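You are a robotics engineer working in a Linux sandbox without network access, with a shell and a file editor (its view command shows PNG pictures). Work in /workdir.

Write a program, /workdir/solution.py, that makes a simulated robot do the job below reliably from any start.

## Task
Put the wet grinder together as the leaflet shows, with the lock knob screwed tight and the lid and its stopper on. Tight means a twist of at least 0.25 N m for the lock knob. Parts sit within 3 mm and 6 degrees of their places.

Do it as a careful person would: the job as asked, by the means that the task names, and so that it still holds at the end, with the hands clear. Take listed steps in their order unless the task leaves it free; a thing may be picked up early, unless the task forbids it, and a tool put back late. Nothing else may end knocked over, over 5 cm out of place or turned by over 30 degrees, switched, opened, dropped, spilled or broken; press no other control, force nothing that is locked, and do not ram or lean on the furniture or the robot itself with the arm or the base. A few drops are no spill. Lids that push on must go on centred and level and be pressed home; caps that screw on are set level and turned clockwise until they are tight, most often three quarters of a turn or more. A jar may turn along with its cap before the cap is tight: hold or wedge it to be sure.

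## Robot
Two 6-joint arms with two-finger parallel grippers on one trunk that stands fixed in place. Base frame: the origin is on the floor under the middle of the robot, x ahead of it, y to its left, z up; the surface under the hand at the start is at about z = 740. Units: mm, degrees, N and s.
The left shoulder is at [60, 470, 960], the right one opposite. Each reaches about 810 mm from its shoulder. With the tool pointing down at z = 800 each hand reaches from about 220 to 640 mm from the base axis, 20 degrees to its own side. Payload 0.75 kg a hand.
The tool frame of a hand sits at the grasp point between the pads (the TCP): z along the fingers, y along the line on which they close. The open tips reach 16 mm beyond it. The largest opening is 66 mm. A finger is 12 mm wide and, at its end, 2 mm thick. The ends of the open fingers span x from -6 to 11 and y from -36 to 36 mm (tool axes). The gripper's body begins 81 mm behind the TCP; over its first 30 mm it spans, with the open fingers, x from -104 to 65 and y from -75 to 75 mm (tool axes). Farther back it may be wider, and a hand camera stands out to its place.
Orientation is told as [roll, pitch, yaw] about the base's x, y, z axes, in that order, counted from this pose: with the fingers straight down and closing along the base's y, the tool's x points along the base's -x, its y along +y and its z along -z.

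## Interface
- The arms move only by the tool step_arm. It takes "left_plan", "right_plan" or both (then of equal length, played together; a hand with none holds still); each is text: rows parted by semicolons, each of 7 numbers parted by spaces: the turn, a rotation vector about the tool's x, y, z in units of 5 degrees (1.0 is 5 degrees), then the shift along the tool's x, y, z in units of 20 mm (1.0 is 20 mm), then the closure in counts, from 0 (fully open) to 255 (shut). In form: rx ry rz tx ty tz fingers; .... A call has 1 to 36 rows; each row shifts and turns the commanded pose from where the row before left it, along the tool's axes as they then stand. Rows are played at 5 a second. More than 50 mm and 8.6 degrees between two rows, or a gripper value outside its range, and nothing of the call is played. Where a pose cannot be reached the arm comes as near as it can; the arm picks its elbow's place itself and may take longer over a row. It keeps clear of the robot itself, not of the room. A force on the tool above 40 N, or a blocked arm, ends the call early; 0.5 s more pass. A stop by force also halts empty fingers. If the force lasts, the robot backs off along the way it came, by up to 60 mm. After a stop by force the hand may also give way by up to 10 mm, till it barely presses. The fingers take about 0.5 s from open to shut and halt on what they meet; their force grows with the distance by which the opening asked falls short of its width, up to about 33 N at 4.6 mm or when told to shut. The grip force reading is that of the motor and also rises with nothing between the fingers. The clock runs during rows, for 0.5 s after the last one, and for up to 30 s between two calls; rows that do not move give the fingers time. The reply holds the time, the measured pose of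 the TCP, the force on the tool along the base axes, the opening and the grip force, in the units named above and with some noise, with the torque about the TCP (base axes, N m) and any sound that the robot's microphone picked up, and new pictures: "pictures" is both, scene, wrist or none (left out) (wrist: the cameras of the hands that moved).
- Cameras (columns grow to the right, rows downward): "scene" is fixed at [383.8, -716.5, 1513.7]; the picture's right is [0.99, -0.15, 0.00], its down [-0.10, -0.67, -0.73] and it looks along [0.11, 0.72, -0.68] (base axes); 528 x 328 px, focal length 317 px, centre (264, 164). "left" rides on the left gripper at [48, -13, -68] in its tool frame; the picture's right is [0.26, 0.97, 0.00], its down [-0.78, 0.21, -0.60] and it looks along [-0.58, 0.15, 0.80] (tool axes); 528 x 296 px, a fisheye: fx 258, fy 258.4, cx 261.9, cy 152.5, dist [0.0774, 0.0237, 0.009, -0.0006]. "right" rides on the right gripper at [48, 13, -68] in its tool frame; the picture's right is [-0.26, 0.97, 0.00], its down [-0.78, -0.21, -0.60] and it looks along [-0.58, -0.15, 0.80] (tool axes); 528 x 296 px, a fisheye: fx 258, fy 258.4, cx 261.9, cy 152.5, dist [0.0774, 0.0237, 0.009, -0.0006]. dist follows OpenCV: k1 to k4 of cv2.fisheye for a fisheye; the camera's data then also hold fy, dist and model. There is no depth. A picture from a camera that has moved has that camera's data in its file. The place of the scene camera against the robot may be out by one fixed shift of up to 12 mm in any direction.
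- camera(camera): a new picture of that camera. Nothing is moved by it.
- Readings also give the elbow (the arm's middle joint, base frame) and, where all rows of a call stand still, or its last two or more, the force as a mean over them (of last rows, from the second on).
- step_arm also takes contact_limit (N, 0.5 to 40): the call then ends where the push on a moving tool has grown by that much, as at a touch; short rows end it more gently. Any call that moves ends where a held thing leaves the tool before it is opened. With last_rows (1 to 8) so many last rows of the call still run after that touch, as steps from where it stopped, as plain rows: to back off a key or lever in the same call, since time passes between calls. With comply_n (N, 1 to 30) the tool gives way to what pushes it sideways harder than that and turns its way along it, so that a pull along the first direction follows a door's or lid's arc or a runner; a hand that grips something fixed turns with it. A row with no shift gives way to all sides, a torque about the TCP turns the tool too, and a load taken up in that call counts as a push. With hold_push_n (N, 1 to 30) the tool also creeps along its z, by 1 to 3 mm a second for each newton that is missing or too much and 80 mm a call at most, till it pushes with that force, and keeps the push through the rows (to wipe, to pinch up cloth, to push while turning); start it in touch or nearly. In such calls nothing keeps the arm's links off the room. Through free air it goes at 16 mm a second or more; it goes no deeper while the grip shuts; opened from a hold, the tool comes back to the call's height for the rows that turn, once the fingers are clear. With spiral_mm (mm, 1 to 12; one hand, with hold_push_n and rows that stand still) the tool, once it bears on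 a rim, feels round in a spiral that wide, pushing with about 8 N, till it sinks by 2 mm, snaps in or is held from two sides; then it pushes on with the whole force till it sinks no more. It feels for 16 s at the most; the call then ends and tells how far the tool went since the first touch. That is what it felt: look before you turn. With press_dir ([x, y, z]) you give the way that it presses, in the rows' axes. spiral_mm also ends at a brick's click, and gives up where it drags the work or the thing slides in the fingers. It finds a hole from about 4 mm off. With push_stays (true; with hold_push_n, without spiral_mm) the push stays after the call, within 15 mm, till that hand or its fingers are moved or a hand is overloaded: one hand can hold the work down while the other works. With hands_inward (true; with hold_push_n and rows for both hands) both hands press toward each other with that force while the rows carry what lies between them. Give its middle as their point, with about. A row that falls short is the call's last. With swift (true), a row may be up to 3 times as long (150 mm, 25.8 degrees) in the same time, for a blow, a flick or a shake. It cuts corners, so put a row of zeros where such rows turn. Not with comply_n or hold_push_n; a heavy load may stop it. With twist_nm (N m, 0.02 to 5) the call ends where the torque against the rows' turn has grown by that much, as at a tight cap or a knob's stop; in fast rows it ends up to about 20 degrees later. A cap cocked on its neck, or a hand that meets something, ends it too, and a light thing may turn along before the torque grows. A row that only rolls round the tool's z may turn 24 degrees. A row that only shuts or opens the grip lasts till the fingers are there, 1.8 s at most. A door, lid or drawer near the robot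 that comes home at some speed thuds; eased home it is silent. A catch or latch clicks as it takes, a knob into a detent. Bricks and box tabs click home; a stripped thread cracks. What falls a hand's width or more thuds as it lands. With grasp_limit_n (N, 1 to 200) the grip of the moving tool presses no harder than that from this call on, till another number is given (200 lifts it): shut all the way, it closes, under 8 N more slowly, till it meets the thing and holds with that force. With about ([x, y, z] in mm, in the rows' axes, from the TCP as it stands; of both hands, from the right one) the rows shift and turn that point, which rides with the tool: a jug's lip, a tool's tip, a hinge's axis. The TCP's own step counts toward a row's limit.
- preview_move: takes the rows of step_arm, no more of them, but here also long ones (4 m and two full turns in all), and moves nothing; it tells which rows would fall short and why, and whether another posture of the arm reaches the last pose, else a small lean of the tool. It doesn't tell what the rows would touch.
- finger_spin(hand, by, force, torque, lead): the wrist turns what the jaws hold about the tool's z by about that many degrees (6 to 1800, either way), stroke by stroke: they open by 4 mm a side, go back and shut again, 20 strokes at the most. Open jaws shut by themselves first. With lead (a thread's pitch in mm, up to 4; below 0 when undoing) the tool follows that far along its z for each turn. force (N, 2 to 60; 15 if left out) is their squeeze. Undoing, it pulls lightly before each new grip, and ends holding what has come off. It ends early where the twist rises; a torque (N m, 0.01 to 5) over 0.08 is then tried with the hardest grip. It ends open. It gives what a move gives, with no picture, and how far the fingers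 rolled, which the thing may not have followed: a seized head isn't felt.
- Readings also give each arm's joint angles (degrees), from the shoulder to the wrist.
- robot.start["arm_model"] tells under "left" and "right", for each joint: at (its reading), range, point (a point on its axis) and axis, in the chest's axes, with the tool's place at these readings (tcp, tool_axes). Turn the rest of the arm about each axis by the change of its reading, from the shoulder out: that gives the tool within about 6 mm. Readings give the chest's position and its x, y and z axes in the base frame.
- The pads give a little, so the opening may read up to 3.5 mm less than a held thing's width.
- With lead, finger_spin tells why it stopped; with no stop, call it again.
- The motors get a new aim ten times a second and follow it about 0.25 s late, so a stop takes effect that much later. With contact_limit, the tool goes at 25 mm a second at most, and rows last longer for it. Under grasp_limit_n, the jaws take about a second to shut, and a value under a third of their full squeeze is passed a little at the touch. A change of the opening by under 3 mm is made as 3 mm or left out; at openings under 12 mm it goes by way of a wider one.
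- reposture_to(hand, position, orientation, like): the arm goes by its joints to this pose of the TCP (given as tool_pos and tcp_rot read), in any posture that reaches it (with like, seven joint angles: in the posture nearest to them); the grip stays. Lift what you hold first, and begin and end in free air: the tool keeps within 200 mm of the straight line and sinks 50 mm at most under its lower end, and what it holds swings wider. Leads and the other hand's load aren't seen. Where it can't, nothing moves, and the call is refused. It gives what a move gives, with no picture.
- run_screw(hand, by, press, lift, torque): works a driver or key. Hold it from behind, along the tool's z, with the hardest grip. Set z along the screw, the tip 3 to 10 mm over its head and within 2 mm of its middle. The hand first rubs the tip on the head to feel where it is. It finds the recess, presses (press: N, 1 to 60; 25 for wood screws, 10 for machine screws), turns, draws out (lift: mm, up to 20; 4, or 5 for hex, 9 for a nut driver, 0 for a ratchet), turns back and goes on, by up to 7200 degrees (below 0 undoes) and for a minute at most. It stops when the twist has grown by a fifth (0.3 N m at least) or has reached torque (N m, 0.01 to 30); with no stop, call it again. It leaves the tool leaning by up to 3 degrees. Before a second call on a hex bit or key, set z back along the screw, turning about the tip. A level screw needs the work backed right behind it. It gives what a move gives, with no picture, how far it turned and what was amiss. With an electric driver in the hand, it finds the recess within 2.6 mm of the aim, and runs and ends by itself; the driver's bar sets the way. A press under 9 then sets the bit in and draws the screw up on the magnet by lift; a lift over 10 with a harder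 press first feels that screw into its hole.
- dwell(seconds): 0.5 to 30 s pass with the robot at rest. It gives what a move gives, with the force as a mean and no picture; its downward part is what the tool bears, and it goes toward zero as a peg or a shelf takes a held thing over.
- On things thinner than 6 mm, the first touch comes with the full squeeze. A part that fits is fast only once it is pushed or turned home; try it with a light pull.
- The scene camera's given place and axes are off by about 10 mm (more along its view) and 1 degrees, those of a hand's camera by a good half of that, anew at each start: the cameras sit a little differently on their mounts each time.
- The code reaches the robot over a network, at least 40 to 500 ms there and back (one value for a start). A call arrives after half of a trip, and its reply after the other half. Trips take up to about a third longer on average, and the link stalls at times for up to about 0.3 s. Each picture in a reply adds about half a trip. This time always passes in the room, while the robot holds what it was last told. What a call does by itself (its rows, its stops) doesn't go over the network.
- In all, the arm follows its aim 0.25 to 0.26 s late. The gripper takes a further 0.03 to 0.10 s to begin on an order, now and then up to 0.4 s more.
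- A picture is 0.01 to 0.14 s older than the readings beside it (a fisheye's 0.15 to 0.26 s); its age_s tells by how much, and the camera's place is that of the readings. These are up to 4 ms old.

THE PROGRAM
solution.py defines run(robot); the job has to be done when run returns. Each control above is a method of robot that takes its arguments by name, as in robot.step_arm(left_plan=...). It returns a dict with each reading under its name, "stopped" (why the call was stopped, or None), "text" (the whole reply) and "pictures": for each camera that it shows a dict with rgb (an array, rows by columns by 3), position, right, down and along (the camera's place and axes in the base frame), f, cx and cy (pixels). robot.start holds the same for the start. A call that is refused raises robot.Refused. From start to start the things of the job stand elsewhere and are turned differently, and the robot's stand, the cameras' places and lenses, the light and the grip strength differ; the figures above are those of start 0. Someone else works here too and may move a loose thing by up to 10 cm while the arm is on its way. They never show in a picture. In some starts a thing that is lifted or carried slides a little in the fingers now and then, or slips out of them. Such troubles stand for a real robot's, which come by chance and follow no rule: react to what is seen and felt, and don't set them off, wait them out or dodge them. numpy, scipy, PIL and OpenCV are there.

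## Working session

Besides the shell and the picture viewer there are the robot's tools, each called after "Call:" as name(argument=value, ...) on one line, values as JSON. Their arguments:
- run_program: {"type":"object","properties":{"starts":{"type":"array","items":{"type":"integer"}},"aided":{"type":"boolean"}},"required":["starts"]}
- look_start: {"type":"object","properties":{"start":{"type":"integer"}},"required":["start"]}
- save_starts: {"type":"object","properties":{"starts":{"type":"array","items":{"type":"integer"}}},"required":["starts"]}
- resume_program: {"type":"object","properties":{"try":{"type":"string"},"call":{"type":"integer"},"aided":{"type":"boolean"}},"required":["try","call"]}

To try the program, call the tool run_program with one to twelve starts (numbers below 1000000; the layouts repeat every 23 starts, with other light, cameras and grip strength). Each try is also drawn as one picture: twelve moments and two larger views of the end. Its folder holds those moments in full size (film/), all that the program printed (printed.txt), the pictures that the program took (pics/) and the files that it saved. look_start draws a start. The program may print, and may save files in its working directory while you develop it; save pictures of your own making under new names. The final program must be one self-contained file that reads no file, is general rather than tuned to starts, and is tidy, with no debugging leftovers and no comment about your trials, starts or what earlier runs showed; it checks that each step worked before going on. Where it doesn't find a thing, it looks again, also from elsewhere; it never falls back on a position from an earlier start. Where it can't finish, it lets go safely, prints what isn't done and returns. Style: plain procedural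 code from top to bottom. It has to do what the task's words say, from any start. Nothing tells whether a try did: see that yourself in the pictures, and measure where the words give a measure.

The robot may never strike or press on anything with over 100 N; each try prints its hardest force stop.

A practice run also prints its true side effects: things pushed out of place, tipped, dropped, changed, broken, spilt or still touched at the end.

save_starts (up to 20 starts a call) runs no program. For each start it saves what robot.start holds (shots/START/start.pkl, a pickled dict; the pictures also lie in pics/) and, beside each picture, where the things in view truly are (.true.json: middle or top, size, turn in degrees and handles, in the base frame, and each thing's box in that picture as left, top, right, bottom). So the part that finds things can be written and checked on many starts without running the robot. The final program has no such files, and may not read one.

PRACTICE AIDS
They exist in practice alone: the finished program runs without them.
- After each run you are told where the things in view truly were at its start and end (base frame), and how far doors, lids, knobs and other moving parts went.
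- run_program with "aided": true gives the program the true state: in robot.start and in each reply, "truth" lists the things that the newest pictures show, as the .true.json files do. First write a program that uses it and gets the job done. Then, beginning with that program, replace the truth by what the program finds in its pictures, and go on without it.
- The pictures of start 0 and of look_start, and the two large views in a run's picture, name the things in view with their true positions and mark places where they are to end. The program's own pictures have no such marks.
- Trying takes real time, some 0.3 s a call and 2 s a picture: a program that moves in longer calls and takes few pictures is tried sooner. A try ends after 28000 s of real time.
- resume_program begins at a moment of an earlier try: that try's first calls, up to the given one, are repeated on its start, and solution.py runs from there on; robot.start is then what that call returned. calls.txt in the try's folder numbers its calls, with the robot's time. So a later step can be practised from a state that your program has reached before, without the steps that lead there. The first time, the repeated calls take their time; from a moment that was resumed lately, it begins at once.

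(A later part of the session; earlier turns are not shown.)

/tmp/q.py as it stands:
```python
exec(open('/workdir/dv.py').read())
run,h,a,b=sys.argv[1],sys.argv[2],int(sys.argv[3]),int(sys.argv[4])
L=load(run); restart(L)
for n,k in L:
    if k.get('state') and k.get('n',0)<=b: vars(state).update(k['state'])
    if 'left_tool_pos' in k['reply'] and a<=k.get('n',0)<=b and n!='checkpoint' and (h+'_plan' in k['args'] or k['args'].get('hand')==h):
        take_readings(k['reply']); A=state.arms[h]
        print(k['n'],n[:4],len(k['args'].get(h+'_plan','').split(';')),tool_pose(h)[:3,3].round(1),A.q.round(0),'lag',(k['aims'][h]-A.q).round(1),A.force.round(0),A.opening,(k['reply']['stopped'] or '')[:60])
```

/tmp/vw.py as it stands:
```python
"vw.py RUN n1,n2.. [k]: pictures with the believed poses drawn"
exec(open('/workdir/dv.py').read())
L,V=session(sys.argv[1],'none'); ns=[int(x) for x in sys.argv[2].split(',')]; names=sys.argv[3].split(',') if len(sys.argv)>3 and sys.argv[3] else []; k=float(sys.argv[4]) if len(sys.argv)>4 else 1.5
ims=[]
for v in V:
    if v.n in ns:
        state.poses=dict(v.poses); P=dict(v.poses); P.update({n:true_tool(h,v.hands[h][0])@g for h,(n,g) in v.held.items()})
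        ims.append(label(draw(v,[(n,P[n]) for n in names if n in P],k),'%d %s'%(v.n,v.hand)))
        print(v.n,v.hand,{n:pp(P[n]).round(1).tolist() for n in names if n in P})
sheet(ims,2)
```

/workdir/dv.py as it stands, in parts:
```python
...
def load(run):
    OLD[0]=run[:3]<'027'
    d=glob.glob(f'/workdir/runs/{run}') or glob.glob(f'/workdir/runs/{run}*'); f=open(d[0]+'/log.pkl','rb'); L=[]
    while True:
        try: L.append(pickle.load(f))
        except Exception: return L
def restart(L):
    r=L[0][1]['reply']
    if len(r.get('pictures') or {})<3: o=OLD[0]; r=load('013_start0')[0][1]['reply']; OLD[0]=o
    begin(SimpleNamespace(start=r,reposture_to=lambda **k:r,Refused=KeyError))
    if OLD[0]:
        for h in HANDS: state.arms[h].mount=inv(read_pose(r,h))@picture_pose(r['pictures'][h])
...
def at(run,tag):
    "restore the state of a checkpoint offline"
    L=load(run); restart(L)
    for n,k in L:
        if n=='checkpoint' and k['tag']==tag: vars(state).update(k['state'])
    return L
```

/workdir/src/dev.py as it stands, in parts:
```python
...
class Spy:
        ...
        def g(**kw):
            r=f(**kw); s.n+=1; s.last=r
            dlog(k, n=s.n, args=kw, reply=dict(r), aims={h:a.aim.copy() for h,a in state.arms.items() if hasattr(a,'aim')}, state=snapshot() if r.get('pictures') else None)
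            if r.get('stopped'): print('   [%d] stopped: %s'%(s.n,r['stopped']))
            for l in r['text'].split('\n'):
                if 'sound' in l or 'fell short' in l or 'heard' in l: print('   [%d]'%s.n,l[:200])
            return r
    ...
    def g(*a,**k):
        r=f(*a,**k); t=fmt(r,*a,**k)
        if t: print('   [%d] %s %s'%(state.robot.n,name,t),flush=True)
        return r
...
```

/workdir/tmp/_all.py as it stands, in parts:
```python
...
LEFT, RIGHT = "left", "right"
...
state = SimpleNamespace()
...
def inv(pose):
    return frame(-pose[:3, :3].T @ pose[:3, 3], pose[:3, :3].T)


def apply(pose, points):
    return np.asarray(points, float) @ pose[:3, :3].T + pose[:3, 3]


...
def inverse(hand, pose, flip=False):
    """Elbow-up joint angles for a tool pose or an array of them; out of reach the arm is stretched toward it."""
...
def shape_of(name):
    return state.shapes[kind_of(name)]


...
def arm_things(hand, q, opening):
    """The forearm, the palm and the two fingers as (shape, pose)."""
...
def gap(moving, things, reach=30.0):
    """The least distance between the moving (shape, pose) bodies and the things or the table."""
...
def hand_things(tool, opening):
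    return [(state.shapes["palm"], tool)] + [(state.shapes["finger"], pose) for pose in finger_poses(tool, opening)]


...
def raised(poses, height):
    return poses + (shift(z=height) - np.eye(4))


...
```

```bash
cd /workdir; cat > /tmp/a.py <<'E'
exec(open('/workdir/dv.py').read())
from scipy.optimize import least_squares
out=pickle.load(open('runs/029_start0/probe.pkl','rb')); H=[];N=[]
for h,top,m in out:
    if m and 'body' in m[1] and m[0]>1: H.append(raised(top,-10*(m[0]-1)+m[2]))
    elif m is None: N.append(raised(top,-250))
H=np.array(H);N=np.array(N)
def clear(v,T):
    X,Z=v[:2]; S=v[2:].reshape(-1,4); S=np.r_[S,S*(1,-1,1,1)]
    P=np.einsum('nij,kj->nki',T[:,:3,:3],S[:,:3])+T[:,None,:3,3]; a,b=P[...,0]-X,P[...,2]-Z
    return (np.hypot(a.clip(0),b.clip(0))+np.minimum(np.maximum(a,b),0)-S[:,3]).min(1)
R=[]
for seed in range(40):
    rng=np.random.default_rng(seed)
    v0=np.r_[160,780,0,20,-20,40, -70,0,-110,50, 0,30,-90,60]; v1=v0+rng.normal(size=14)*12
    r=least_squares(lambda v:np.r_[clear(v,H),np.minimum(0,clear(v,N)),0.02*(v-v0)],v1); R.append((r.cost,r.x))
for c,x in sorted(R,key=lambda r:r[0])[:5]: print(round(c),x.round(0),np.percentile(clear(x,H),[0,50,100]).round(0),clear(x,N).min().round(0))
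E
OMP_NUM_THREADS=1 python3 /tmp/a.py
```

```text
185 [ 179.  838.    1.   43.   -2.    6. -106.   32. -100.   -8.   -3.   29.  -77.   43.] [-5. -0.  7.] -3.0
185 [ 179.  838.    1.   43.   -2.    6. -106.  -32. -100.   -8.   -3.   29.  -77.   43.] [-5. -0.  7.] -3.0
189 [ 177.  837.   -1.  -21.   -4.   16. -106.   32. -101.   -7.   -4.   28.  -75.   45.] [-6.  1.  7.] -5.0
190 [ 178.  838.    1.   44.   -3.    7. -106.  -32. -101.   -8.   -3.   28.  -79.   44.] [-5. -0.  7.] -3.0
190 [ 178.  838.    1.   44.   -3.    7. -106.  -32. -101.   -8.   -3.   28.  -79.   44.] [-5. -0.  7.] -3.0
```

```bash
cd /workdir; cat > /tmp/a.py <<'E'
exec(open('/workdir/dv.py').read())
L=load('027_start32'); restart(L)
out=pickle.load(open('runs/029_start0/probe.pkl','rb')); H=[];N=[]
for h,top,m in out:
    if m and 'body' in m[1] and m[0]>1: H.append((h,raised(top,-10*(m[0]-1)+m[2])))
    elif m is None: N.append((h,raised(top,-250)))
def d(h,T,X,Z):
    P=np.concatenate([apply(p,s.skin) for s,p in arm_things(h,inverse(h,T),66)]); return np.maximum(P[:,0]-X,P[:,2]-Z).min()
for X in (170,180,190):
    for Z in (825,835,845): print(X,Z,np.percentile([d(h,T,X,Z) for h,T in H],[0,10,50,90,100]).round(0),np.percentile([d(h,T,X,Z) for h,T in N],[0,10]).round(0))
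E
OMP_NUM_THREADS=1 python3 /tmp/a.py; sed -n 108,127p runs/027_start33/printed.txt | cut -c1-140; python3 - <<'E'
import re
t=open('/workdir/runs/027_start33/printed.txt').read()
print(t[t.index('== holder held'):t.index('== roller 1 held')][:2500])
E
```

```text
170 825 [-15.  -8.   6.   8.  12.] [-10.   9.]
170 835 [-19. -14.   0.   7.  10.] [-10.   6.]
170 845 [-29. -18.  -3.   4.  10.] [-14.   4.]
180 825 [-18. -10.  -1.   5.  10.] [-17.   2.]
180 835 [-25. -18.  -4.  -2.   2.] [-20.  -1.]
180 845 [-29. -24. -10.  -3.  -0.] [-20.  -4.]
190 825 [-18. -13.  -7.   2.   5.] [-27.  -4.]
190 835 [-28. -20. -11.  -5.  -0.] [-27.  -8.]
190 845 [-35. -28. -14. -12.  -8.] [-30. -11.]
   [447] fit wiper 1 in measure_grasp by r: 0.29 d [ 0.3  0.  -0.4 -0.   0.3  0.2]
   [451] fit wiper 1 in hand_over by l: 0.34 d [ 1.7  0.2  1.   0.  -0.2  0. ]
   [453] fit wiper 1 in hand_over by l: 0.31 d [ 0.2  0.3  0.8  0.  -0.2  0.2]
   [456] close_on left wiper 1 opening 3.8
   [462] fit wiper 1 in measure_grasp by l: 0.41 d [ 1.1  0.4 -2.   0.   0.4 -0.2]
== wiper 1 held: call 464 t 720 cpu 52 wall 1282
   [478] fit wiper 1 in measure_grasp by rrl: 0.61 d [ 0.8 -0.3 -1.7  0.2 -0.6 -0.5]
   [478] fit wiper 1 in misplacement by r: 0.49 d [ 0.4 -0.1  0.8  0.  -0.   0. ]
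   [478] fit holder in misplacement by r: 0.30 d [-1.7  0.1  0.4  0.  -0.   0. ]
   [478] fit wiper 1 in misplacement by r: 0.57 d [-0.1  0.2  0.4 -0.  -0.   0. ]
   [478] fit holder in misplacement by r: 0.34 d [-0.3  0.   0.5  0.   0.   0. ]
   [478] fit wiper 1 in misplacement by l: 0.77 d [ 0.1 -0.1  0.2  0.   0.  -0. ]
   [478] fit holder in misplacement by l: 0.31 d [-0.5 -1.1  0.2  0.   0.   0. ]
   error [ 1.48  0.9  -0.64] views 77 apart
== wiper 1 lined up: call 478 t 748 cpu 55 wall 1331
   [488] at 52 aside [0. 0.] miss [ 0.4  0.2  1.4 -0.1 -0.8  0.3] short 0.0 push 0.2
   [501] on: height 9.0 push 9.3 [ 0.01  0.09 -8.97  0.07 -0.38  0.01]
   [504] on: height 9.0 push 11.9 [-0.14  0.32 -8.97  0.36 -0.04  0.03]
Trouble: the wiper 1 stays 9 mm too high.
== trouble 504: call 504 t 773 cpu 55 wall 1387
== holder held: call 222 t 361 cpu 40 wall 636
   [236] fit holder in measure_grasp by rrl: 0.32 d [ 0.1  0.1  0.1  0.   0.2 -0.2]
   [236] fit holder in misplacement by r: 0.33 d [ 0.2 -0.7 -0.5  0.  -0.   0. ]
   [236] fit post in misplacement by r: 0.46 d [-0.   0.9  0.7 -0.  -0.   0. ]
   [236] fit holder in misplacement by r: 0.31 d [-1.   0.4  0.4  0.  -0.  -0. ]
   [236] fit post in misplacement by r: 0.38 d [-0.7  1.5  0.  -0.  -0.  -0. ]
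   [236] fit holder in misplacement by l: 0.36 d [-0.2 -0.1  0.2 -0.   0.   0. ]
   [236] fit post in misplacement by l: 0.30 d [-0.5 -2.5 -0.2  0.  -0.  -0. ]
   error [ 0.42 -0.8  -0.59] views 79 apart
== holder lined up: call 236 t 387 cpu 42 wall 683
   [255] at 57 aside [0. 0.] miss [-0.1 -0.1 -0.4 -0.6 -0.2 -0.4] short 0.0 push -0.8
   [262] at 45 aside [0. 0.] miss [ 0.1 -0.3  0.4 -1.4 -0.8 -0.4] short 0.0 push -1.6
   [275] at 16 aside [0. 0.] miss [-0.  -0.2  0.5 -0.7  0.1 -0.1] short 0.0 push -0.8
   [280] on: height 0.2 push 8.8 [-0.54  0.31 -0.21 -0.26  0.62 -0.3 ]
   [285] fit holder in check_seat by l: 0.41 d [-0.6  0.7  1.5  0.1 -0.   0.2]
== holder on: call 285 t 436 cpu 43 wall 775
   [291] fit roller 1 in confirm by r: 0.51 d [-0.   0.4  0.3  0.   0.   0.1]
   [293] fit roller 1 in confirm by r: 0.53 d [ 0.1 -0.3  0.1  0.1  0.  -0.1]
   [299] close_on right roller 1 opening 49.6
   [301] fit roller 1 in measure_grasp by r: 0.53 d [ 0.2  0.1  0.3 -0.8  0.5  0.3]
   [304] fit roller 1 in measure_grasp by r: 0.34 d [-0.  -0.1  0.2  0.3 -0.2 -0.2]
   [308] fit roller 1 in hand_over by l: 0.29 d [0.1 0.  3.  0.1 0.2 0.3]
   [310] fit roller 1 in hand_over by l: 0.28 d [ 0.   0.7  1.7 -0.1 -0.2  0.1]
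   [315] close_on left roller 1 opening 49.6
   [321] fit roller 1 in measure_grasp by l: 0.32 d [ 1.3  0.1 -2.3  0.2  1.9  0.5]
```

```bash
cd /workdir; OMP_NUM_THREADS=1 python3 /tmp/vw.py 027_start33 474,477,478,$(python3 - <<'E'
print('')
E
)999 'wiper 1,holder' 1.3; grep -n 'fit\|error' runs/027_start33/printed.txt | sed -n '/\[52[0-9]\]/,$p' | grep -v misplacement | cut -c1-120 | head -20; grep 'roller.*check_seat' runs/027_start33/printed.txt; ls runs/027_start33/pics | tail -12
```

```text
474 right {'wiper 1': [416.7, 139.9, 956.1, 169.2, 0.8], 'holder': [434.7, 136.8, 906.4, 79.3, 0.2]}
477 right {'wiper 1': [416.3, 140.3, 955.1, 169.3, 0.8], 'holder': [434.7, 136.8, 906.4, 79.3, 0.2]}
478 left {'wiper 1': [416.3, 140.3, 955.0, 169.3, 0.8], 'holder': [434.7, 136.8, 906.4, 79.3, 0.2]}
128:   [526] fit wiper 1 in measure_grasp by rrl: 0.60 d [-0.3 -0.   0.1 -0.  -0.6  0.2]
135:   error [ 0.58  0.71 -0.5 ] views 78 apart
142:   [578] fit wiper 1 in measure_grasp by rrl: 0.60 d [-0.2  0.2  0.1  0.  -0.1 -0.4]
149:   error [ 0.91  0.48 -0.29] views 72 apart
156:   [627] fit wiper 1 in measure_grasp by rrl: 0.57 d [ 0.3 -0.1  0.1  0.  -0.3  0.4]
163:   error [ 1.27  0.52 -1.38] views 71 apart
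170:   [675] fit wiper 1 in measure_grasp by rrl: 0.50 d [ 0.   0.  -0.2 -0.1  0.5 -0.1]
177:   error [ 0.98  0.39 -0.59] views 82 apart
184:   [720] fit wiper 1 in measure_grasp by rrl: 0.53 d [ 1.1 -0.1 -0.1 -0.  -0.5  0.3]
191:   error [ 1.96  0.74 -0.64] views 86 apart
   [355] fit roller 1 in check_seat by l: 0.15 d [ 0.6 -1.7  1.   0.5 -0.1  0.6]
   [427] fit roller 2 in check_seat by l: 0.11 d [-0.8  0.5 -0.9  0.  -0.  -0.3]
729_left.json
729_left.png
770_right.json
770_right.png
774_right.json
774_right.png
775_left.json
775_left.png
816_right.json
816_right.png
835_right.json
835_right.png
```

View /workdir/tmp/a.png

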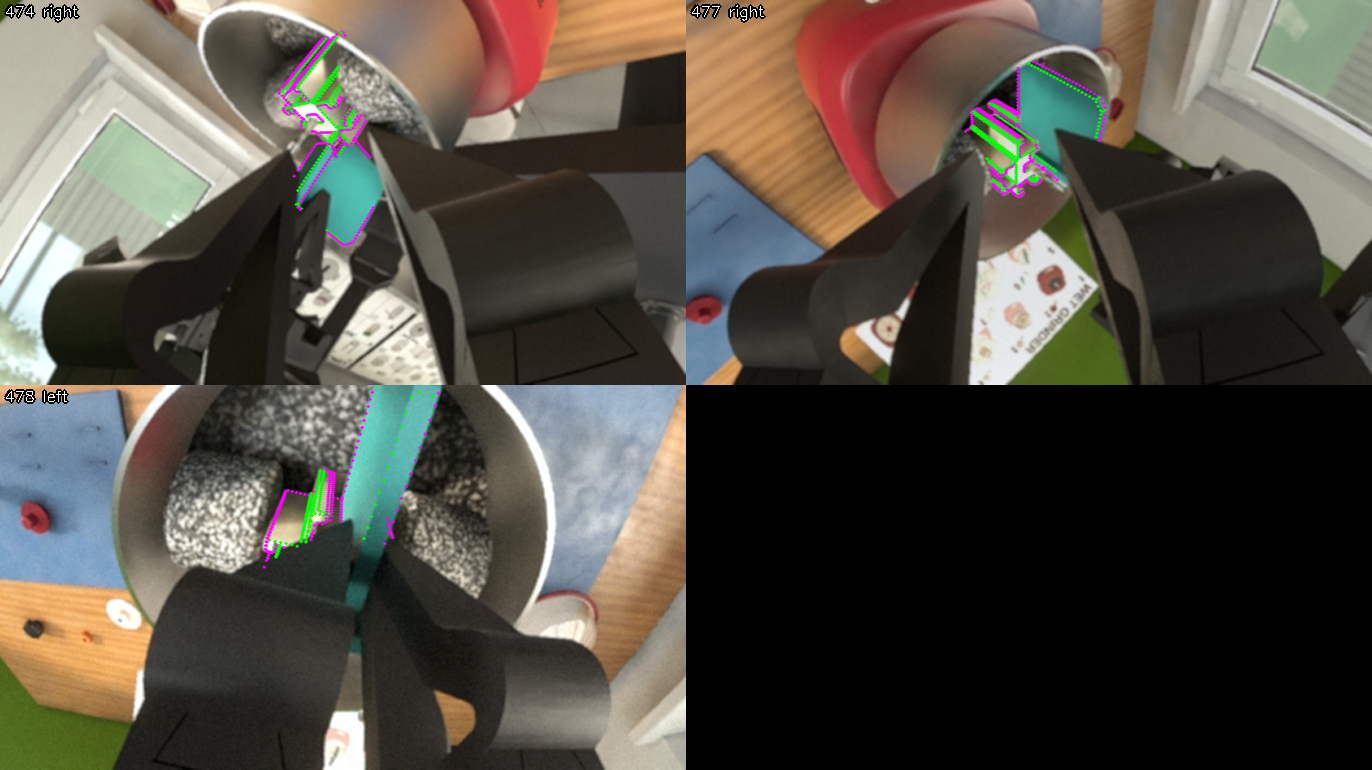

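View /workdir/runs/027_start33/film.png

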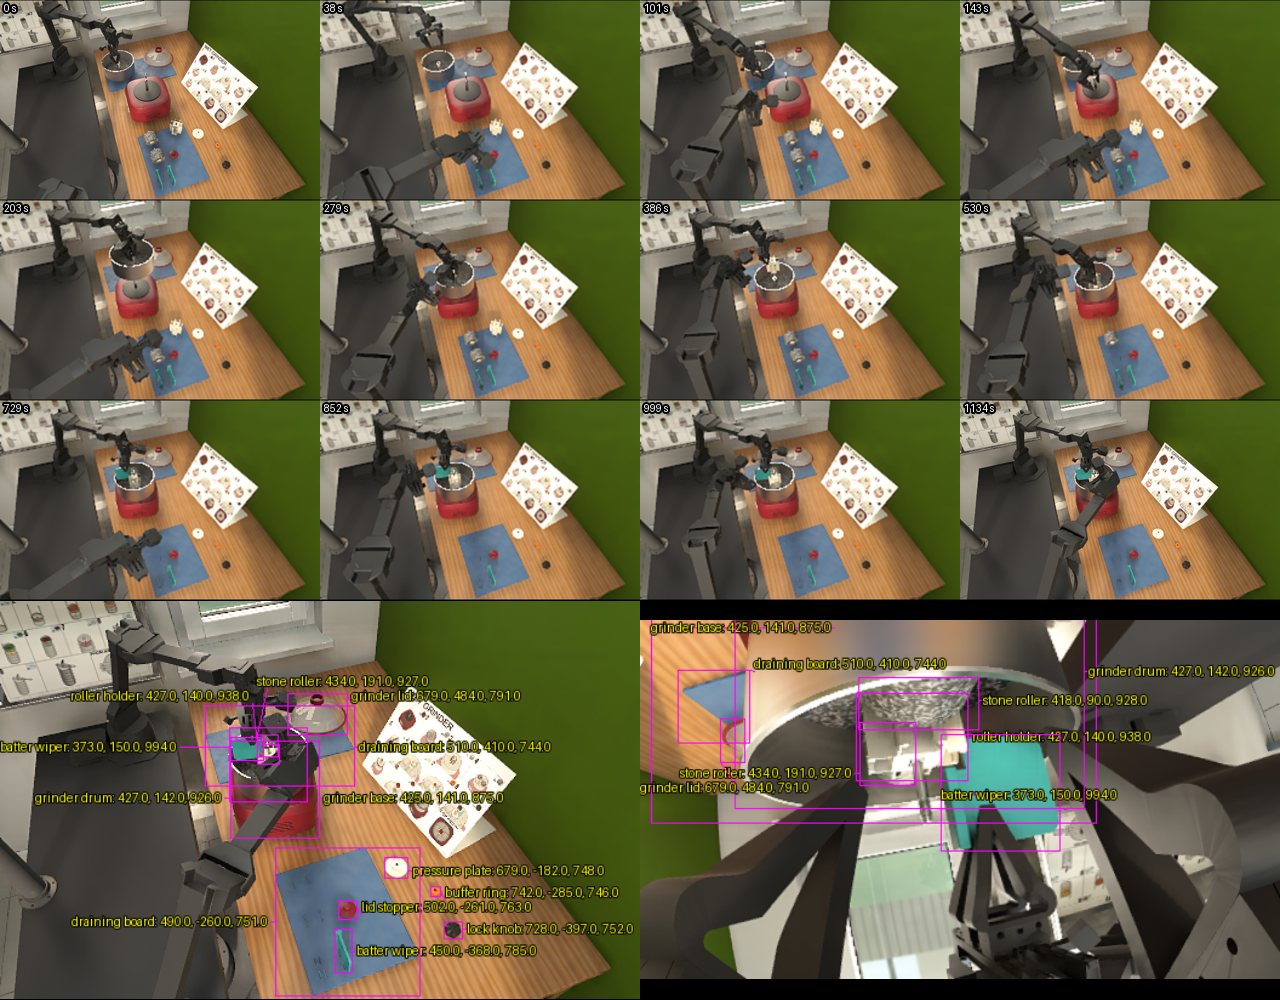

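```bash
cd /workdir; cat > /tmp/a.py <<'E'
exec(open('/workdir/dv.py').read())
for run,nm in (('027_start33','wiper 1'),('027_start29','wiper 1'),('027_start29','wiper 2'),('027_start28','wiper 1'),('027_start28','wiper 2'),('027_start31','wiper 1'),('027_start31','wiper 2'),('027_start30','wiper 1'),('027_start30','wiper 2')):
    L=at(run,nm+' lined up')
    T=state.poses['base']@state.seat@inv(state.held[LEFT][1]); g=inv(state.held[LEFT][1])
    print(run,nm,'tcp in part',g[:3,3].round(1),g[:3,2].round(2),g[:3,0].round(2),[(n,round(float(gap(hand_things(T,4),[(shape_of(n),state.poses[n])])),1)) for n in ('holder','post','drum','roller 1')])
E
OMP_NUM_THREADS=1 python3 /tmp/a.py; grep -h -A4 'wiper . lined' runs/027_start{28,30,31}/printed.txt | grep 'on:' | cut -c1-60
```

```text
027_start33 wiper 1 tcp in part [20.9  0.4 64.3] [ 0.02 -0.   -1.  ] [ 1.   -0.01  0.02] [('holder', 0.0), ('post', 13.5), ('drum', 20.9), ('roller 1', 28.0)]
027_start29 wiper 1 tcp in part [23.5 -0.1 62.2] [ 0.  0. -1.] [ 1.   -0.01  0.  ] [('holder', 0.5), ('post', 16.6), ('drum', 23.0), ('roller 1', 28.7)]
027_start29 wiper 2 tcp in part [34.1 -0.1 62.4] [ 0.25  0.   -0.97] [ 0.97 -0.    0.25] [('holder', 6.0), ('post', 9.3), ('drum', 30.0), ('roller 1', 30.0)]
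027_start28 wiper 1 tcp in part [21.9  0.1 63.9] [-0. -0. -1.] [ 1.   -0.01 -0.  ] [('holder', 1.0), ('post', 15.5), ('drum', 21.8), ('roller 1', 28.3)]
027_start28 wiper 2 tcp in part [35.5  0.  66. ] [ 0.3  -0.01 -0.95] [0.95 0.   0.3 ] [('holder', 7.8), ('post', 9.2), ('drum', 30.0), ('roller 1', 30.0)]
027_start31 wiper 1 tcp in part [22.2 -0.1 66.3] [ 0.01 -0.03 -1.  ] [1.   0.01 0.01] [('holder', 1.0), ('post', 15.7), ('drum', 22.3), ('roller 1', 29.2)]
027_start31 wiper 2 tcp in part [33.6  0.7 65.2] [ 0.29 -0.02 -0.96] [ 0.96 -0.    0.29] [('holder', 6.4), ('post', 8.2), ('drum', 30.0), ('roller 1', 30.0)]
027_start30 wiper 1 tcp in part [23.9  0.2 64.7] [ 0. -0. -1.] [ 1.   -0.01  0.  ] [('holder', 1.8), ('post', 17.6), ('drum', 23.9), ('roller 1', 29.5)]
027_start30 wiper 2 tcp in part [34.7  0.2 64.6] [ 0.29 -0.   -0.96] [ 0.96 -0.    0.29] [('holder', 6.8), ('post', 8.5), ('drum', 30.0), ('roller 1', 30.0)]
   [637] on: height 1.8 push 5.3 [ 1.04  0.35 -1.85 -0.6  -0
== wiper 1 on: call 642 t 939 cpu 64 wall 1517
   [717] on: height 3.3 push 7.2 [-0.67  0.34 -3.32  0.21 -0
== wiper 2 on: call 722 t 1049 cpu 69 wall 1718
   [521] on: height 0.5 push 6.1 [ 1.19 -0.14 -0.54 -0.74  0
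== wiper 1 on: call 526 t 867 cpu 61 wall 1515
   [604] on: height -0.7 push 8.0 [-1.46  0.91  0.74 -0.02  
== wiper 2 on: call 609 t 1001 cpu 65 wall 1751
   [500] on: height -0.3 push 7.0 [-0.6  -1.51  0.34  0.42 -
== wiper 1 on: call 505 t 836 cpu 62 wall 1487
   [583] on: height -1.9 push 8.1 [-0.93  0.32  1.89 -0.08  
== wiper 2 on: call 588 t 962 cpu 66 wall 1704
```

```bash
cd /workdir; for s in 30 28 31; do echo == $s; sed -n '/knob lined up/,$p' runs/027_start$s/printed.txt | cut -c1-190 | head -42 | grep -v close_on; done; OMP_NUM_THREADS=1 python3 /tmp/q.py 027_start30 left 925 952 | sed 's/  */ /g'
```

```text
== 30
== knob lined up: call 838 t 1376 cpu 78 wall 2379
   [851] at 15 aside [0. 0.] miss [-0.1  0.3 -0.5 -0.9 -0.3 -0. ] short 0.0 push -0.1
   [854] on: height 8.7 push 6.5 [-1.04  0.54 -8.66 -0.47  0.24 -0.04]
   [857] knob 8.5 high, turned 197, push -6.1 torque 0.16
   [862] fit knob in regrip_knob by l: 0.46 d [ 0.  -0.7  0.  -0.   0.   2.2]
   [869] knob 7.9 high, turned 299, push -3.9 torque 0.12
   [874] fit knob in regrip_knob by l: 0.46 d [-0.8 -0.4 -0.2 -0.1  0.   0.7]
   [879] knob 6.6 high, turned 299, push -2.9 torque 0.11
   [884] fit knob in regrip_knob by l: 0.49 d [-0.6 -0.2 -0.  -0.  -0.  -0.5]
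   [890] knob 5.6 high, turned 300, push -5.8 torque 0.15
   [895] fit knob in regrip_knob by l: 0.45 d [-0.8 -0.2 -0.2 -0.  -0.   0.6]
   [899] knob 4.7 high, turned 299, push -1.8 torque 0.12
   [904] fit knob in regrip_knob by l: 0.46 d [-0.5 -0.1 -0.1 -0.  -0.  -0.1]
   [910] knob 3.5 high, turned 299, push -2.6 torque 0.13
   [915] fit knob in regrip_knob by l: 0.44 d [-0.8 -0.8  0.1  0.  -0.1 -0.4]
   [920] knob 2.6 high, turned 299, push -3.5 torque 0.14
   [925] fit knob in regrip_knob by l: 0.46 d [-0.5 -0.5 -0.3 -0.  -0.   0. ]
   [928] stopped: stopped in row 22 (left hand): the torque grew by the amount asked; the commanded pose is now the measured one
   [929] knob 1.4 high, turned 197, push -5.0 torque 0.02
   [934] fit knob in regrip_knob by l: 0.45 d [ 0.  -1.2 -0.2  0.  -0.1 -0.5]
   [942] stopped: stopped in row 5 (left hand): the held thing left the tool; the commanded pose is now the measured one
   [943] knob 0.9 high, turned 161, push -4.9 torque 0.00
   [948] fit knob in regrip_knob by l: 0.15 d [-2.  -3.9 -1.9 -0.  -0.   1.9]
Trouble: the knob has left the stud.
== trouble 948: call 948 t 1597 cpu 80 wall 3173
   [969] search knob [532.4 272.3 747.  166.3  44.1] 0.28
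   [978] search knob [426.9 323.4 754.9  -4.3  38.6] 0.09
   [1032] search knob [ 420.6  306.2  755.  -177.8   48.5] 0.09
   [1088] search knob [252.4 537.8 747.  -61.1  43.6] 0.15
   [1143] search knob [227.8 521.7 747.1  36.3  43. ] 0.14
Trouble: the knob was not found.
== trouble 1197: call 1197 t 2239 cpu 123 wall 3954
   [1218] search knob [522.3 258.9 740.   18.7   0. ] 0.21
   [1227] search knob [420.5 324.2 755.3  -9.3  51.3] 0.09
== 28
== knob lined up: call 945 t 1347 cpu 81 wall 2229
   [952] at 15 aside [0. 0.] miss [-0.3 -0.1 -1.8 -1.   0.1 -0.2] short 0.0 push -0.1
   [956] on: height 7.3 push 7.7 [-1.    0.17 -7.29 -0.55  0.72 -0.01]
   [959] knob 8.2 high, turned 177, push -3.6 torque 0.19
   [964] fit knob in regrip_knob by l: 0.47 d [-0.3  0.   0.1  0.1 -0.2  1.7]
   [968] knob 7.6 high, turned 299, push -2.8 torque 0.15
   [973] fit knob in regrip_knob by l: 0.46 d [-0.3 -0.2  0.1  0.  -0.   1. ]
   [979] knob 6.7 high, turned 299, push -2.0 torque 0.11
   [984] fit knob in regrip_knob by l: 0.47 d [-0.3  0.  -0.2 -0.   0.  -0.4]
   [989] knob 5.5 high, turned 299, push -3.0 torque 0.10
   [994] fit knob in regrip_knob by l: 0.46 d [-0.4 -0.4  0.2  0.1 -0.  -0.3]
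   [998] knob 4.4 high, turned 299, push 0.2 torque 0.11
   [1003] fit knob in regrip_knob by l: 0.49 d [-0.5 -0.1  0.1 -0.1 -0.1  0.2]
   [1006] knob 3.4 high, turned 300, push -2.5 torque 0.15
   [1011] fit knob in regrip_knob by l: 0.43 d [-0.4 -0.2 -0.6 -0.  -0.  -0.7]
   [1017] knob 2.2 high, turned 299, push -3.2 torque 0.14
   [1022] fit knob in regrip_knob by l: 0.45 d [-0.1 -0.4 -0.2 -0.1 -0.1 -0.4]
   [1025] stopped: stopped in row 23 (left hand): the torque grew by the amount asked; the commanded pose is now the measured one
   [1026] knob 1.3 high, turned 215, push -4.8 torque -0.04
   [1031] fit knob in regrip_knob by l: 0.50 d [-0.2 -0.3 -0.2 -0.  -0.  -1. ]
   [1034] stopped: stopped in row 3 (left hand): the torque grew by the amount asked; the commanded pose is now the measured one
   [1035] knob 0.9 high, turned 7, push -10.9 torque 0.02
   [1040] fit knob in check_seat by l: 0.22 d [-1.6 -0.1  1.3 -0.   0.1  1.5]
== knob on: call 1040 t 1512 cpu 83 wall 2900
   [1046] fit lid in confirm by l: 0.75 d [ 0.4  0.6 -0.4 -0.2 -0.4  0. ]
   [1048] fit lid in confirm by l: 0.41 d [ 0.2  0.2  0.1  0.2  0.1 -0. ]
   [1056] fit lid in measure_grasp by l: 0.18 d [ 3.   0.3 -0.3 -0.1  3.3  0. ]
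== lid held: call 1056 t 1533 cpu 83 wall 2929
   [1069] fit lid in measure_grasp by rrl: 0.45 d [-3.2  0.1  0.6 -1.  -3.1  0.6]
   [1069] fit lid in misplacement by r: 0.59 d [-1.6 -1.9  2.1 -0.   0.  -0. ]
   [1069] fit drum in misplacement by r: 0.57 d [-0.4  1.3  0.7  0.  -0.   0. ]
   [1069] fit lid in misplacement by r: 0.53 d [-0.7  0.5  0.  -0.  -0.  -0. ]
   [1069] fit drum in misplacement by r: 0.59 d [-0.4  0.5  0.1 -0.  -0.   0. ]
== 31
== knob lined up: call 937 t 1593 cpu 94 wall 2653
   [950] at 15 aside [0. 0.] miss [-0.7 -0.2  0.9  2.2 -0.6 -0.2] short 0.0 push 2.1
   [952] on: height 6.5 push 7.6 [-0.14  0.54 -6.52  0.58 -0.38  0.25]
   [955] knob 6.3 high, turned 108, push 4.8 torque 0.13
   [960] fit knob in regrip_knob by l: 0.23 d [-0.3  1.2  3.  -0.   0.  -1.2]
   [965] knob 8.4 high, turned 299, push -3.2 torque 0.16
   [970] fit knob in regrip_knob by l: 0.27 d [-0.4  0.2  0.5  0.  -0.1  0.1]
   [974] knob 8.3 high, turned 299, push 2.4 torque 0.15
   [979] fit knob in regrip_knob by l: 0.27 d [-0.7  0.3  0.3  0.1 -0.   0.9]
   [984] knob 7.8 high, turned 299, push -2.1 torque 0.16
   [989] fit knob in regrip_knob by l: 0.27 d [-0.5 -0.5 -0.2  0.   0.  -0.8]
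   [993] knob 7.3 high, turned 299, push -2.9 torque 0.15
   [998] fit knob in regrip_knob by l: 0.24 d [-0.7 -0.  -0.5 -0.1  0.1  0.3]
   [1003] knob 6.0 high, turned 299, push -2.1 torque 0.17
   [1008] fit knob in regrip_knob by l: 0.27 d [-0.8 -0.5 -0.3 -0.1 -0.   3.2]
   [1012] knob 4.5 high, turned 299, push -3.0 torque 0.16
   [1017] fit knob in regrip_knob by l: 0.23 d [-1.3 -0.1 -0.3  0.  -0.1  1.7]
   [1021] stopped: stopped in row 31 (left hand): the torque grew by the amount asked; the commanded pose is now the measured one
   [1022] knob 3.4 high, turned 296, push -1.9 torque -0.03
   [1027] fit knob in regrip_knob by l: 0.22 d [-0.4 -0.2 -0.3  0.  -0.1  5.7]
   [1030] stopped: stopped in row 3 (left hand): the torque grew by the amount asked; the commanded pose is now the measured one
   [1031] knob 2.6 high, turned 2, push -3.4 torque 0.03
   [1036] fit knob in check_seat by l: 0.18 d [ 1.   0.8  3.5 -0.1  0.1  4.7]
== knob on: call 1036 t 1788 cpu 96 wall 3366
   [1042] fit lid in confirm by l: 0.82 d [ 0.6  0.2  0.4 -0.  -0.1  0. ]
   [1044] fit lid in confirm by l: 0.69 d [-0.2  0.1  0.1  0.  -0.1  0. ]
   [1056] fit lid in measure_grasp by l: 0.41 d [-0.4 -0.1  0.2  0.3 -0.7 -0.1]
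== lid held: call 1056 t 1817 cpu 96 wall 3409
   [1069] fit lid in measure_grasp by rrl: 0.41 d [ 2.4 -1.1  3.8  0.2  0.5 -0.1]
   [1069] fit lid in misplacement by r: 0.51 d [ 0.  -1.5 -0.2  0.  -0.  -0. ]
   [1069] fit drum in misplacement by r: 0.59 d [ 0.6 -1.7 -0.2  0.  -0.  -0. ]
   [1069] fit lid in misplacement by r: 0.60 d [-0.3 -0.1  0.3 -0.  -0.   0. ]
   [1069] fit drum in misplacement by r: 0.67 d [-0.1 -0.2 -0.5  0.  -0.   0. ]
925 step 2 [ 436. 125.8 1022.6] [ 41. 33. 49. 3. 101. 150.] lag [ 0. -1. -0.7 -0.2 0.3 0.2] [ 6. -5. 3.] 55.4 
926 step 3 [ 436.7 126.3 1022.5] [ 41. 33. 49. 3. 101. 150.] lag [ 0. -1. -0.7 0. 0.3 -0.1] [ 2. -2. 0.] 36.6 
927 step 4 [ 436.7 126.3 1022.5] [ 41. 33. 49. 3. 101. 150.] lag [ 0. -1. -0.7 0. 0.3 -0.1] [ 2. -2. 1.] 36.6 
928 step 31 [ 436. 127.3 1022.1] [ 41. 33. 48. 3. 101. -47.] lag [ 0. -1.2 -0.5 -0.1 0.2 -102.9] [ 4. -3. 2.] 36.6 stopped in row 22 (left hand): the torque grew by the amount
929 repo 1 [ 436.1 127.3 1022.2] [ 41. 33. 48. 3. 101. -47.] lag [-0. -1.1 -0.7 0.1 0.1 -0.1] [-9. 8. -2.] 36.3 
930 step 3 [ 436.1 127.3 1022.2] [ 41. 33. 48. 3. 101. -47.] lag [ 0. -1. -0.9 0. 0.2 0. ] [-8. 6. -1.] 36.3 
931 step 3 [ 435.5 127.6 1022.9] [ 41. 33. 48. 3. 101. -47.] lag [-0. -1. -0.7 0. -0.1 -0. ] [-7. 5. -4.] 55.4 
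932 repo 1 [ 435.4 127.7 1023. ] [ 41. 33. 48. 3. 101. -47.] lag [ 0. -0.9 -0.9 0. 0.2 0. ] [-5. 4. -3.] 55.4 
933 step 9 [ 436.1 126.4 1025.1] [ 41. 33. 48. 3. 102. 150.] lag [ 0. -1. -0.3 0. -0.3 0.3] [-6. 6. -3.] 55.4 
934 step 2 [ 436.4 126.2 1025.2] [ 41. 33. 48. 3. 101. 150.] lag [ 0. -1. -0.4 0.1 -0.1 0.3] [-2. 2. -1.] 55.4 
935 step 1 [ 437.6 125.1 1024.8] [ 41. 33. 48. 3. 101. 150.] lag [-0. -1.1 0.2 0.1 -0.3 0.2] [ 3. -1. 3.] 55.4 
936 step 1 [ 437.4 125.2 1021.9] [ 41. 33. 48. 3. 101. 150.] lag [ 0. -1.7 0.3 0. -0.2 -0. ] [ 8. -7. 3.] 55.4 
937 step 1 [ 436.7 125.6 1017.8] [ 41. 33. 49. 3. 100. 150.] lag [-0. -1.9 -0.2 0. -0. -0.3] [11. -8. 4.] 55.4 
938 step 1 [ 436.6 126.1 1018.7] [ 41. 33. 49. 3. 100. 150.] lag [ 0. -2. -0.4 0.1 0.1 -0.4] [ 9. -8. 2.] 55.4 
939 step 3 [ 436.6 126.3 1019.1] [ 41. 33. 49. 3. 100. 150.] lag [ 0. -1.8 -0.6 0.1 0.3 -0.2] [-1. -0. -1.] 37.3 
940 step 4 [ 436.5 126.3 1019.1] [ 41. 33. 50. 3. 100. 150.] lag [ 0. -1.8 -0.7 0.1 0.3 -0.2] [-0. -0. -1.] 37.3 
941 step 36 [ 443.1 155.1 1021. ] [ 38. 32. 51. 2. 102. 7.] lag [ 2.5 -1. -1.7 1.3 -2.1 -1.4] [-10. 19. 1.] 16.5 
942 step 36 [ 443.8 163.3 1021.6] [ 38. 32. 51. 2. 103. -11.] lag [ 3.1 -0.8 -2. 1.6 -3.2 -127. ] [ 2. -0. 6.] 0.0 stopped in row 5 (left hand): the held thing left the tool; 
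943 repo 1 [ 443.4 163.7 1021.8] [ 38. 32. 51. 2. 104. -11.] lag [-0. -1. -0.7 0. -0.1 0. ] [-4. 3. -2.] 0.0 
944 step 3 [ 443.4 163.6 1021.9] [ 38. 32. 51. 2. 103. -11.] lag [-0. -0.9 -0.9 -0. 0.3 0. ] [-2. 0. -2.] 0.0 
945 step 3 [ 443. 163.5 1022.2] [ 38. 32. 51. 2. 104. -11.] lag [-0. -1. -0.6 -0.1 -0.1 -0. ] [-6. 5. -3.] 55.4 
946 repo 1 [ 443.1 163.4 1022.3] [ 38. 32. 51. 2. 104. -11.] lag [ 0. -0.9 -0.8 -0. 0.2 0. ] [-3. 2. -2.] 55.4 
947 step 8 [ 418.1 124. 1022.9] [ 42. 32. 50. 4. 103. 148.] lag [-4.4 -1.1 -0.3 -2.3 1.4 1.9] [-8. -9. -7.] 54.8 
948 step 2 [ 418.1 123.7 1022.9] [ 42. 32. 50. 4. 103. 148.] lag [-4.4 -1.1 -0.3 -2.3 1.4 1.6] [-7. -9. -7.] 54.8 
949 repo 1 [ 417.2 123.2 1023.3] [ 42. 32. 50. 4. 102. 148.] lag [-0.1 -0.8 -1. -0. 0.2 0. ] [-4. 4. -3.] 55.4 
950 step 4 [ 417.1 123.2 1025.2] [ 42. 32. 50. 4. 103. 148.] lag [-0.1 -0.9 -0.5 -0. -0.2 -0. ] [-7. 7. -5.] 55.4 
951 step 3 [ 416.6 123.4 1026.2] [ 42. 32. 50. 4. 103. 148.] lag [-0. -1. -0.6 0.1 -0.1 -0. ] [-6. 5. -3.] 55.4 
952 step 3 [ 415.8 122.7 1026.3] [ 42. 32. 50. 4. 103. 148.] lag [-0.1 -0.9 -0.6 -0.1 -0.1 -0. ] [-3. 2. -1.] 63.4 
```

```bash
cd /workdir; cat > /tmp/a.py <<'E'
exec(open('/workdir/dv.py').read())
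for run,a,b in (('027_start30',920,943),('027_start28',1022,1037),('027_start31',1018,1032)):
    L=load(run); tp=0
    for n,k in L:
        r=k['reply']
        if 't' in r:
            if a<=k.get('n',0)<=b: print(k['n'],n[:4],'dt %.1f'%(r['t']-tp),r['left_wrist_torque'],r['left_grip_force'],r['left_opening'],r['left_joint angles'][-1],{x:v for x,v in k['args'].items() if x in('twist_nm',)},len(k['args'].get('left_plan','').split(';')),[l[:150] for l in r['text'].split('\n') if not l.startswith(('left','right','t:','chest','stops'))])
            tp=r['t']
E
OMP_NUM_THREADS=1 python3 /tmp/a.py;  OMP_NUM_THREADS=1 python3 /tmp/vw.py 027_start30 925,934,948,960,963 knob 1.0
```

```text
920 step dt 6.9 [-0.16, -0.23, 0.14] 30.7 36.3 -149.4 {'twist_nm': 0.5} 30 []
921 step dt 1.4 [0.01, -0.16, 0.01] 31.1 36.3 -149.5 {} 3 []
922 step dt 1.6 [-0.07, -0.1, 0.01] 0.1 55.4 -149.5 {} 3 []
923 repo dt 1.1 [-0.05, -0.05, 0.03] 0.0 55.4 -149.6 {} 1 []
924 step dt 3.8 [0.07, 0.09, -0.12] 0.0 55.4 149.6 {} 14 []
925 step dt 1.3 [0.06, 0.08, -0.13] 0.1 55.4 149.7 {} 2 []
926 step dt 1.8 [0.07, -0.04, -0.04] 31.1 36.6 150.0 {} 3 []
927 step dt 1.6 [0.03, -0.06, -0.02] 31.2 36.6 150.0 {} 4 []
928 step dt 5.5 [0.07, 0.09, -0.46] 31.6 36.6 -47.2 {'twist_nm': 0.5} 31 ['stopped in row 22 (left hand): the torque grew by the amount asked; the commanded pose is now the measured one']
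929 repo dt 1.0 [-0.16, -0.37, 0.02] 30.9 36.3 -47.1 {} 1 []
930 step dt 1.5 [-0.22, -0.38, 0.06] 30.6 36.3 -47.1 {} 3 []
931 step dt 1.6 [-0.09, -0.1, 0.0] 0.1 55.4 -47.1 {} 3 []
932 repo dt 1.0 [-0.03, -0.1, 0.02] 0.0 55.4 -47.1 {} 1 []
933 step dt 2.8 [-0.09, -0.03, -0.1] 0.0 55.4 149.7 {} 9 []
934 step dt 1.2 [0.06, 0.01, -0.11] 0.1 55.4 149.7 {} 2 []
935 step dt 1.4 [0.06, 0.01, -0.08] 0.1 55.4 149.8 {} 1 []
936 step dt 1.1 [0.1, 0.04, -0.12] 0.0 55.4 149.9 {} 1 []
937 step dt 1.0 [0.02, 0.07, 0.06] 0.0 55.4 149.8 {} 1 []
938 step dt 1.0 [-0.11, -0.04, 0.08] 0.1 55.4 149.8 {} 1 []
939 step dt 1.7 [-0.09, -0.2, 0.09] 30.8 37.3 149.7 {} 3 []
940 step dt 1.6 [-0.12, -0.12, 0.17] 30.7 37.3 149.7 {} 4 []
941 step dt 13.7 [-0.38, -0.04, 0.5] 31.2 16.5 7.1 {'twist_nm': 0.5} 36 []
942 step dt 2.0 [0.03, -0.03, -0.07] 21.5 0.0 -11.0 {'twist_nm': 0.5} 36 ['stopped in row 5 (left hand): the held thing left the tool; the commanded pose is now the measured one']
943 repo dt 1.1 [-0.01, -0.14, 0.0] 22.3 0.0 -11.0 {} 1 []
1022 step dt 0.9 [-0.02, 0.06, -0.11] 0.1 55.4 149.5 {} 2 []
1023 step dt 1.5 [-0.06, -0.15, -0.13] 32.8 36.4 149.8 {} 3 []
1024 step dt 1.3 [-0.02, -0.27, -0.13] 32.4 36.4 149.8 {} 4 []
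1025 step dt 5.5 [0.06, 0.17, -0.62] 33.2 36.4 -65.6 {'twist_nm': 0.5} 31 ['stopped in row 23 (left hand): the torque grew by the amount asked; the commanded pose is now the measured one']
1026 repo dt 0.8 [-0.29, -0.43, -0.04] 33.0 36.4 -65.4 {} 1 []
1027 step dt 1.2 [-0.3, -0.43, 0.05] 32.9 36.4 -65.4 {} 3 []
1028 step dt 1.3 [0.0, 0.12, 0.02] 0.0 56.5 -65.4 {} 3 []
1029 repo dt 0.8 [-0.08, -0.03, -0.03] 0.0 56.5 -65.4 {} 1 []
1030 step dt 2.6 [0.02, -0.12, -0.02] 0.1 56.5 149.3 {} 10 []
1031 step dt 0.9 [0.03, -0.01, -0.03] 0.0 56.5 149.7 {} 2 []
1032 step dt 1.5 [0.17, 0.07, 0.0] 32.7 36.4 149.7 {} 3 []
1033 step dt 1.3 [0.17, 0.03, -0.03] 33.0 36.4 149.7 {} 4 []
1034 step dt 1.3 [0.01, 0.17, -0.49] 33.4 36.4 142.7 {'twist_nm': 0.5} 36 ['stopped in row 3 (left hand): the torque grew by the amount asked; the commanded pose is now the measured one']
1035 repo dt 0.8 [-0.18, -0.38, 0.02] 32.9 36.4 142.9 {} 1 []
1036 step dt 1.2 [-0.2, -0.4, 0.03] 33.0 36.4 142.9 {} 3 []
1037 step dt 1.4 [0.0, 0.13, 0.0] 0.0 56.5 142.9 {} 3 []
1018 step dt 1.2 [0.0, -0.1, -0.09] 0.1 55.9 149.6 {} 1 []
1019 step dt 1.5 [0.0, -0.28, -0.06] 27.2 36.9 149.7 {} 3 []
1020 step dt 1.6 [-0.06, -0.23, -0.05] 27.0 36.9 149.7 {} 4 []
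1021 step dt 7.9 [0.02, -0.03, -0.64] 26.9 36.5 -146.1 {'twist_nm': 0.5} 31 ['stopped in row 31 (left hand): the torque grew by the amount asked; the commanded pose is now the measured one']
1022 repo dt 1.0 [-0.2, -0.28, -0.03] 26.0 36.5 -145.9 {} 1 []
1023 step dt 1.4 [-0.14, -0.18, 0.02] 26.6 36.5 -145.9 {} 3 []
1024 step dt 2.0 [0.04, -0.03, 0.04] 0.2 55.5 -145.9 {} 3 []
1025 repo dt 1.0 [0.01, -0.02, 0.01] 0.0 55.5 -145.9 {} 1 []
1026 step dt 3.7 [0.0, -0.1, -0.07] 0.1 55.5 149.4 {} 14 []
1027 step dt 1.1 [-0.01, -0.09, -0.08] 0.0 55.5 149.6 {} 2 []
1028 step dt 1.8 [-0.07, -0.34, 0.01] 27.4 36.9 149.7 {} 3 []
1029 step dt 1.6 [-0.1, -0.32, -0.02] 27.3 36.9 149.7 {} 4 []
1030 step dt 1.3 [0.11, 0.03, -0.26] 27.0 36.9 147.1 {'twist_nm': 0.5} 36 ['stopped in row 3 (left hand): the torque grew by the amount asked; the commanded pose is now the measured one']
1031 repo dt 1.0 [-0.1, -0.37, 0.03] 26.8 36.9 147.2 {} 1 []
1032 step dt 1.3 [-0.06, -0.33, 0.05] 27.4 36.9 147.2 {} 3 []
925 left {'knob': [436.9, 126.7, 997.8, -23.4, 0.3]}
934 left {'knob': [436.4, 127.5, 997.2, 139.6, 0.6]}
948 left {'knob': [442.6, 165.4, 999.8, -18.3, 4.5]}
963 left {}
```

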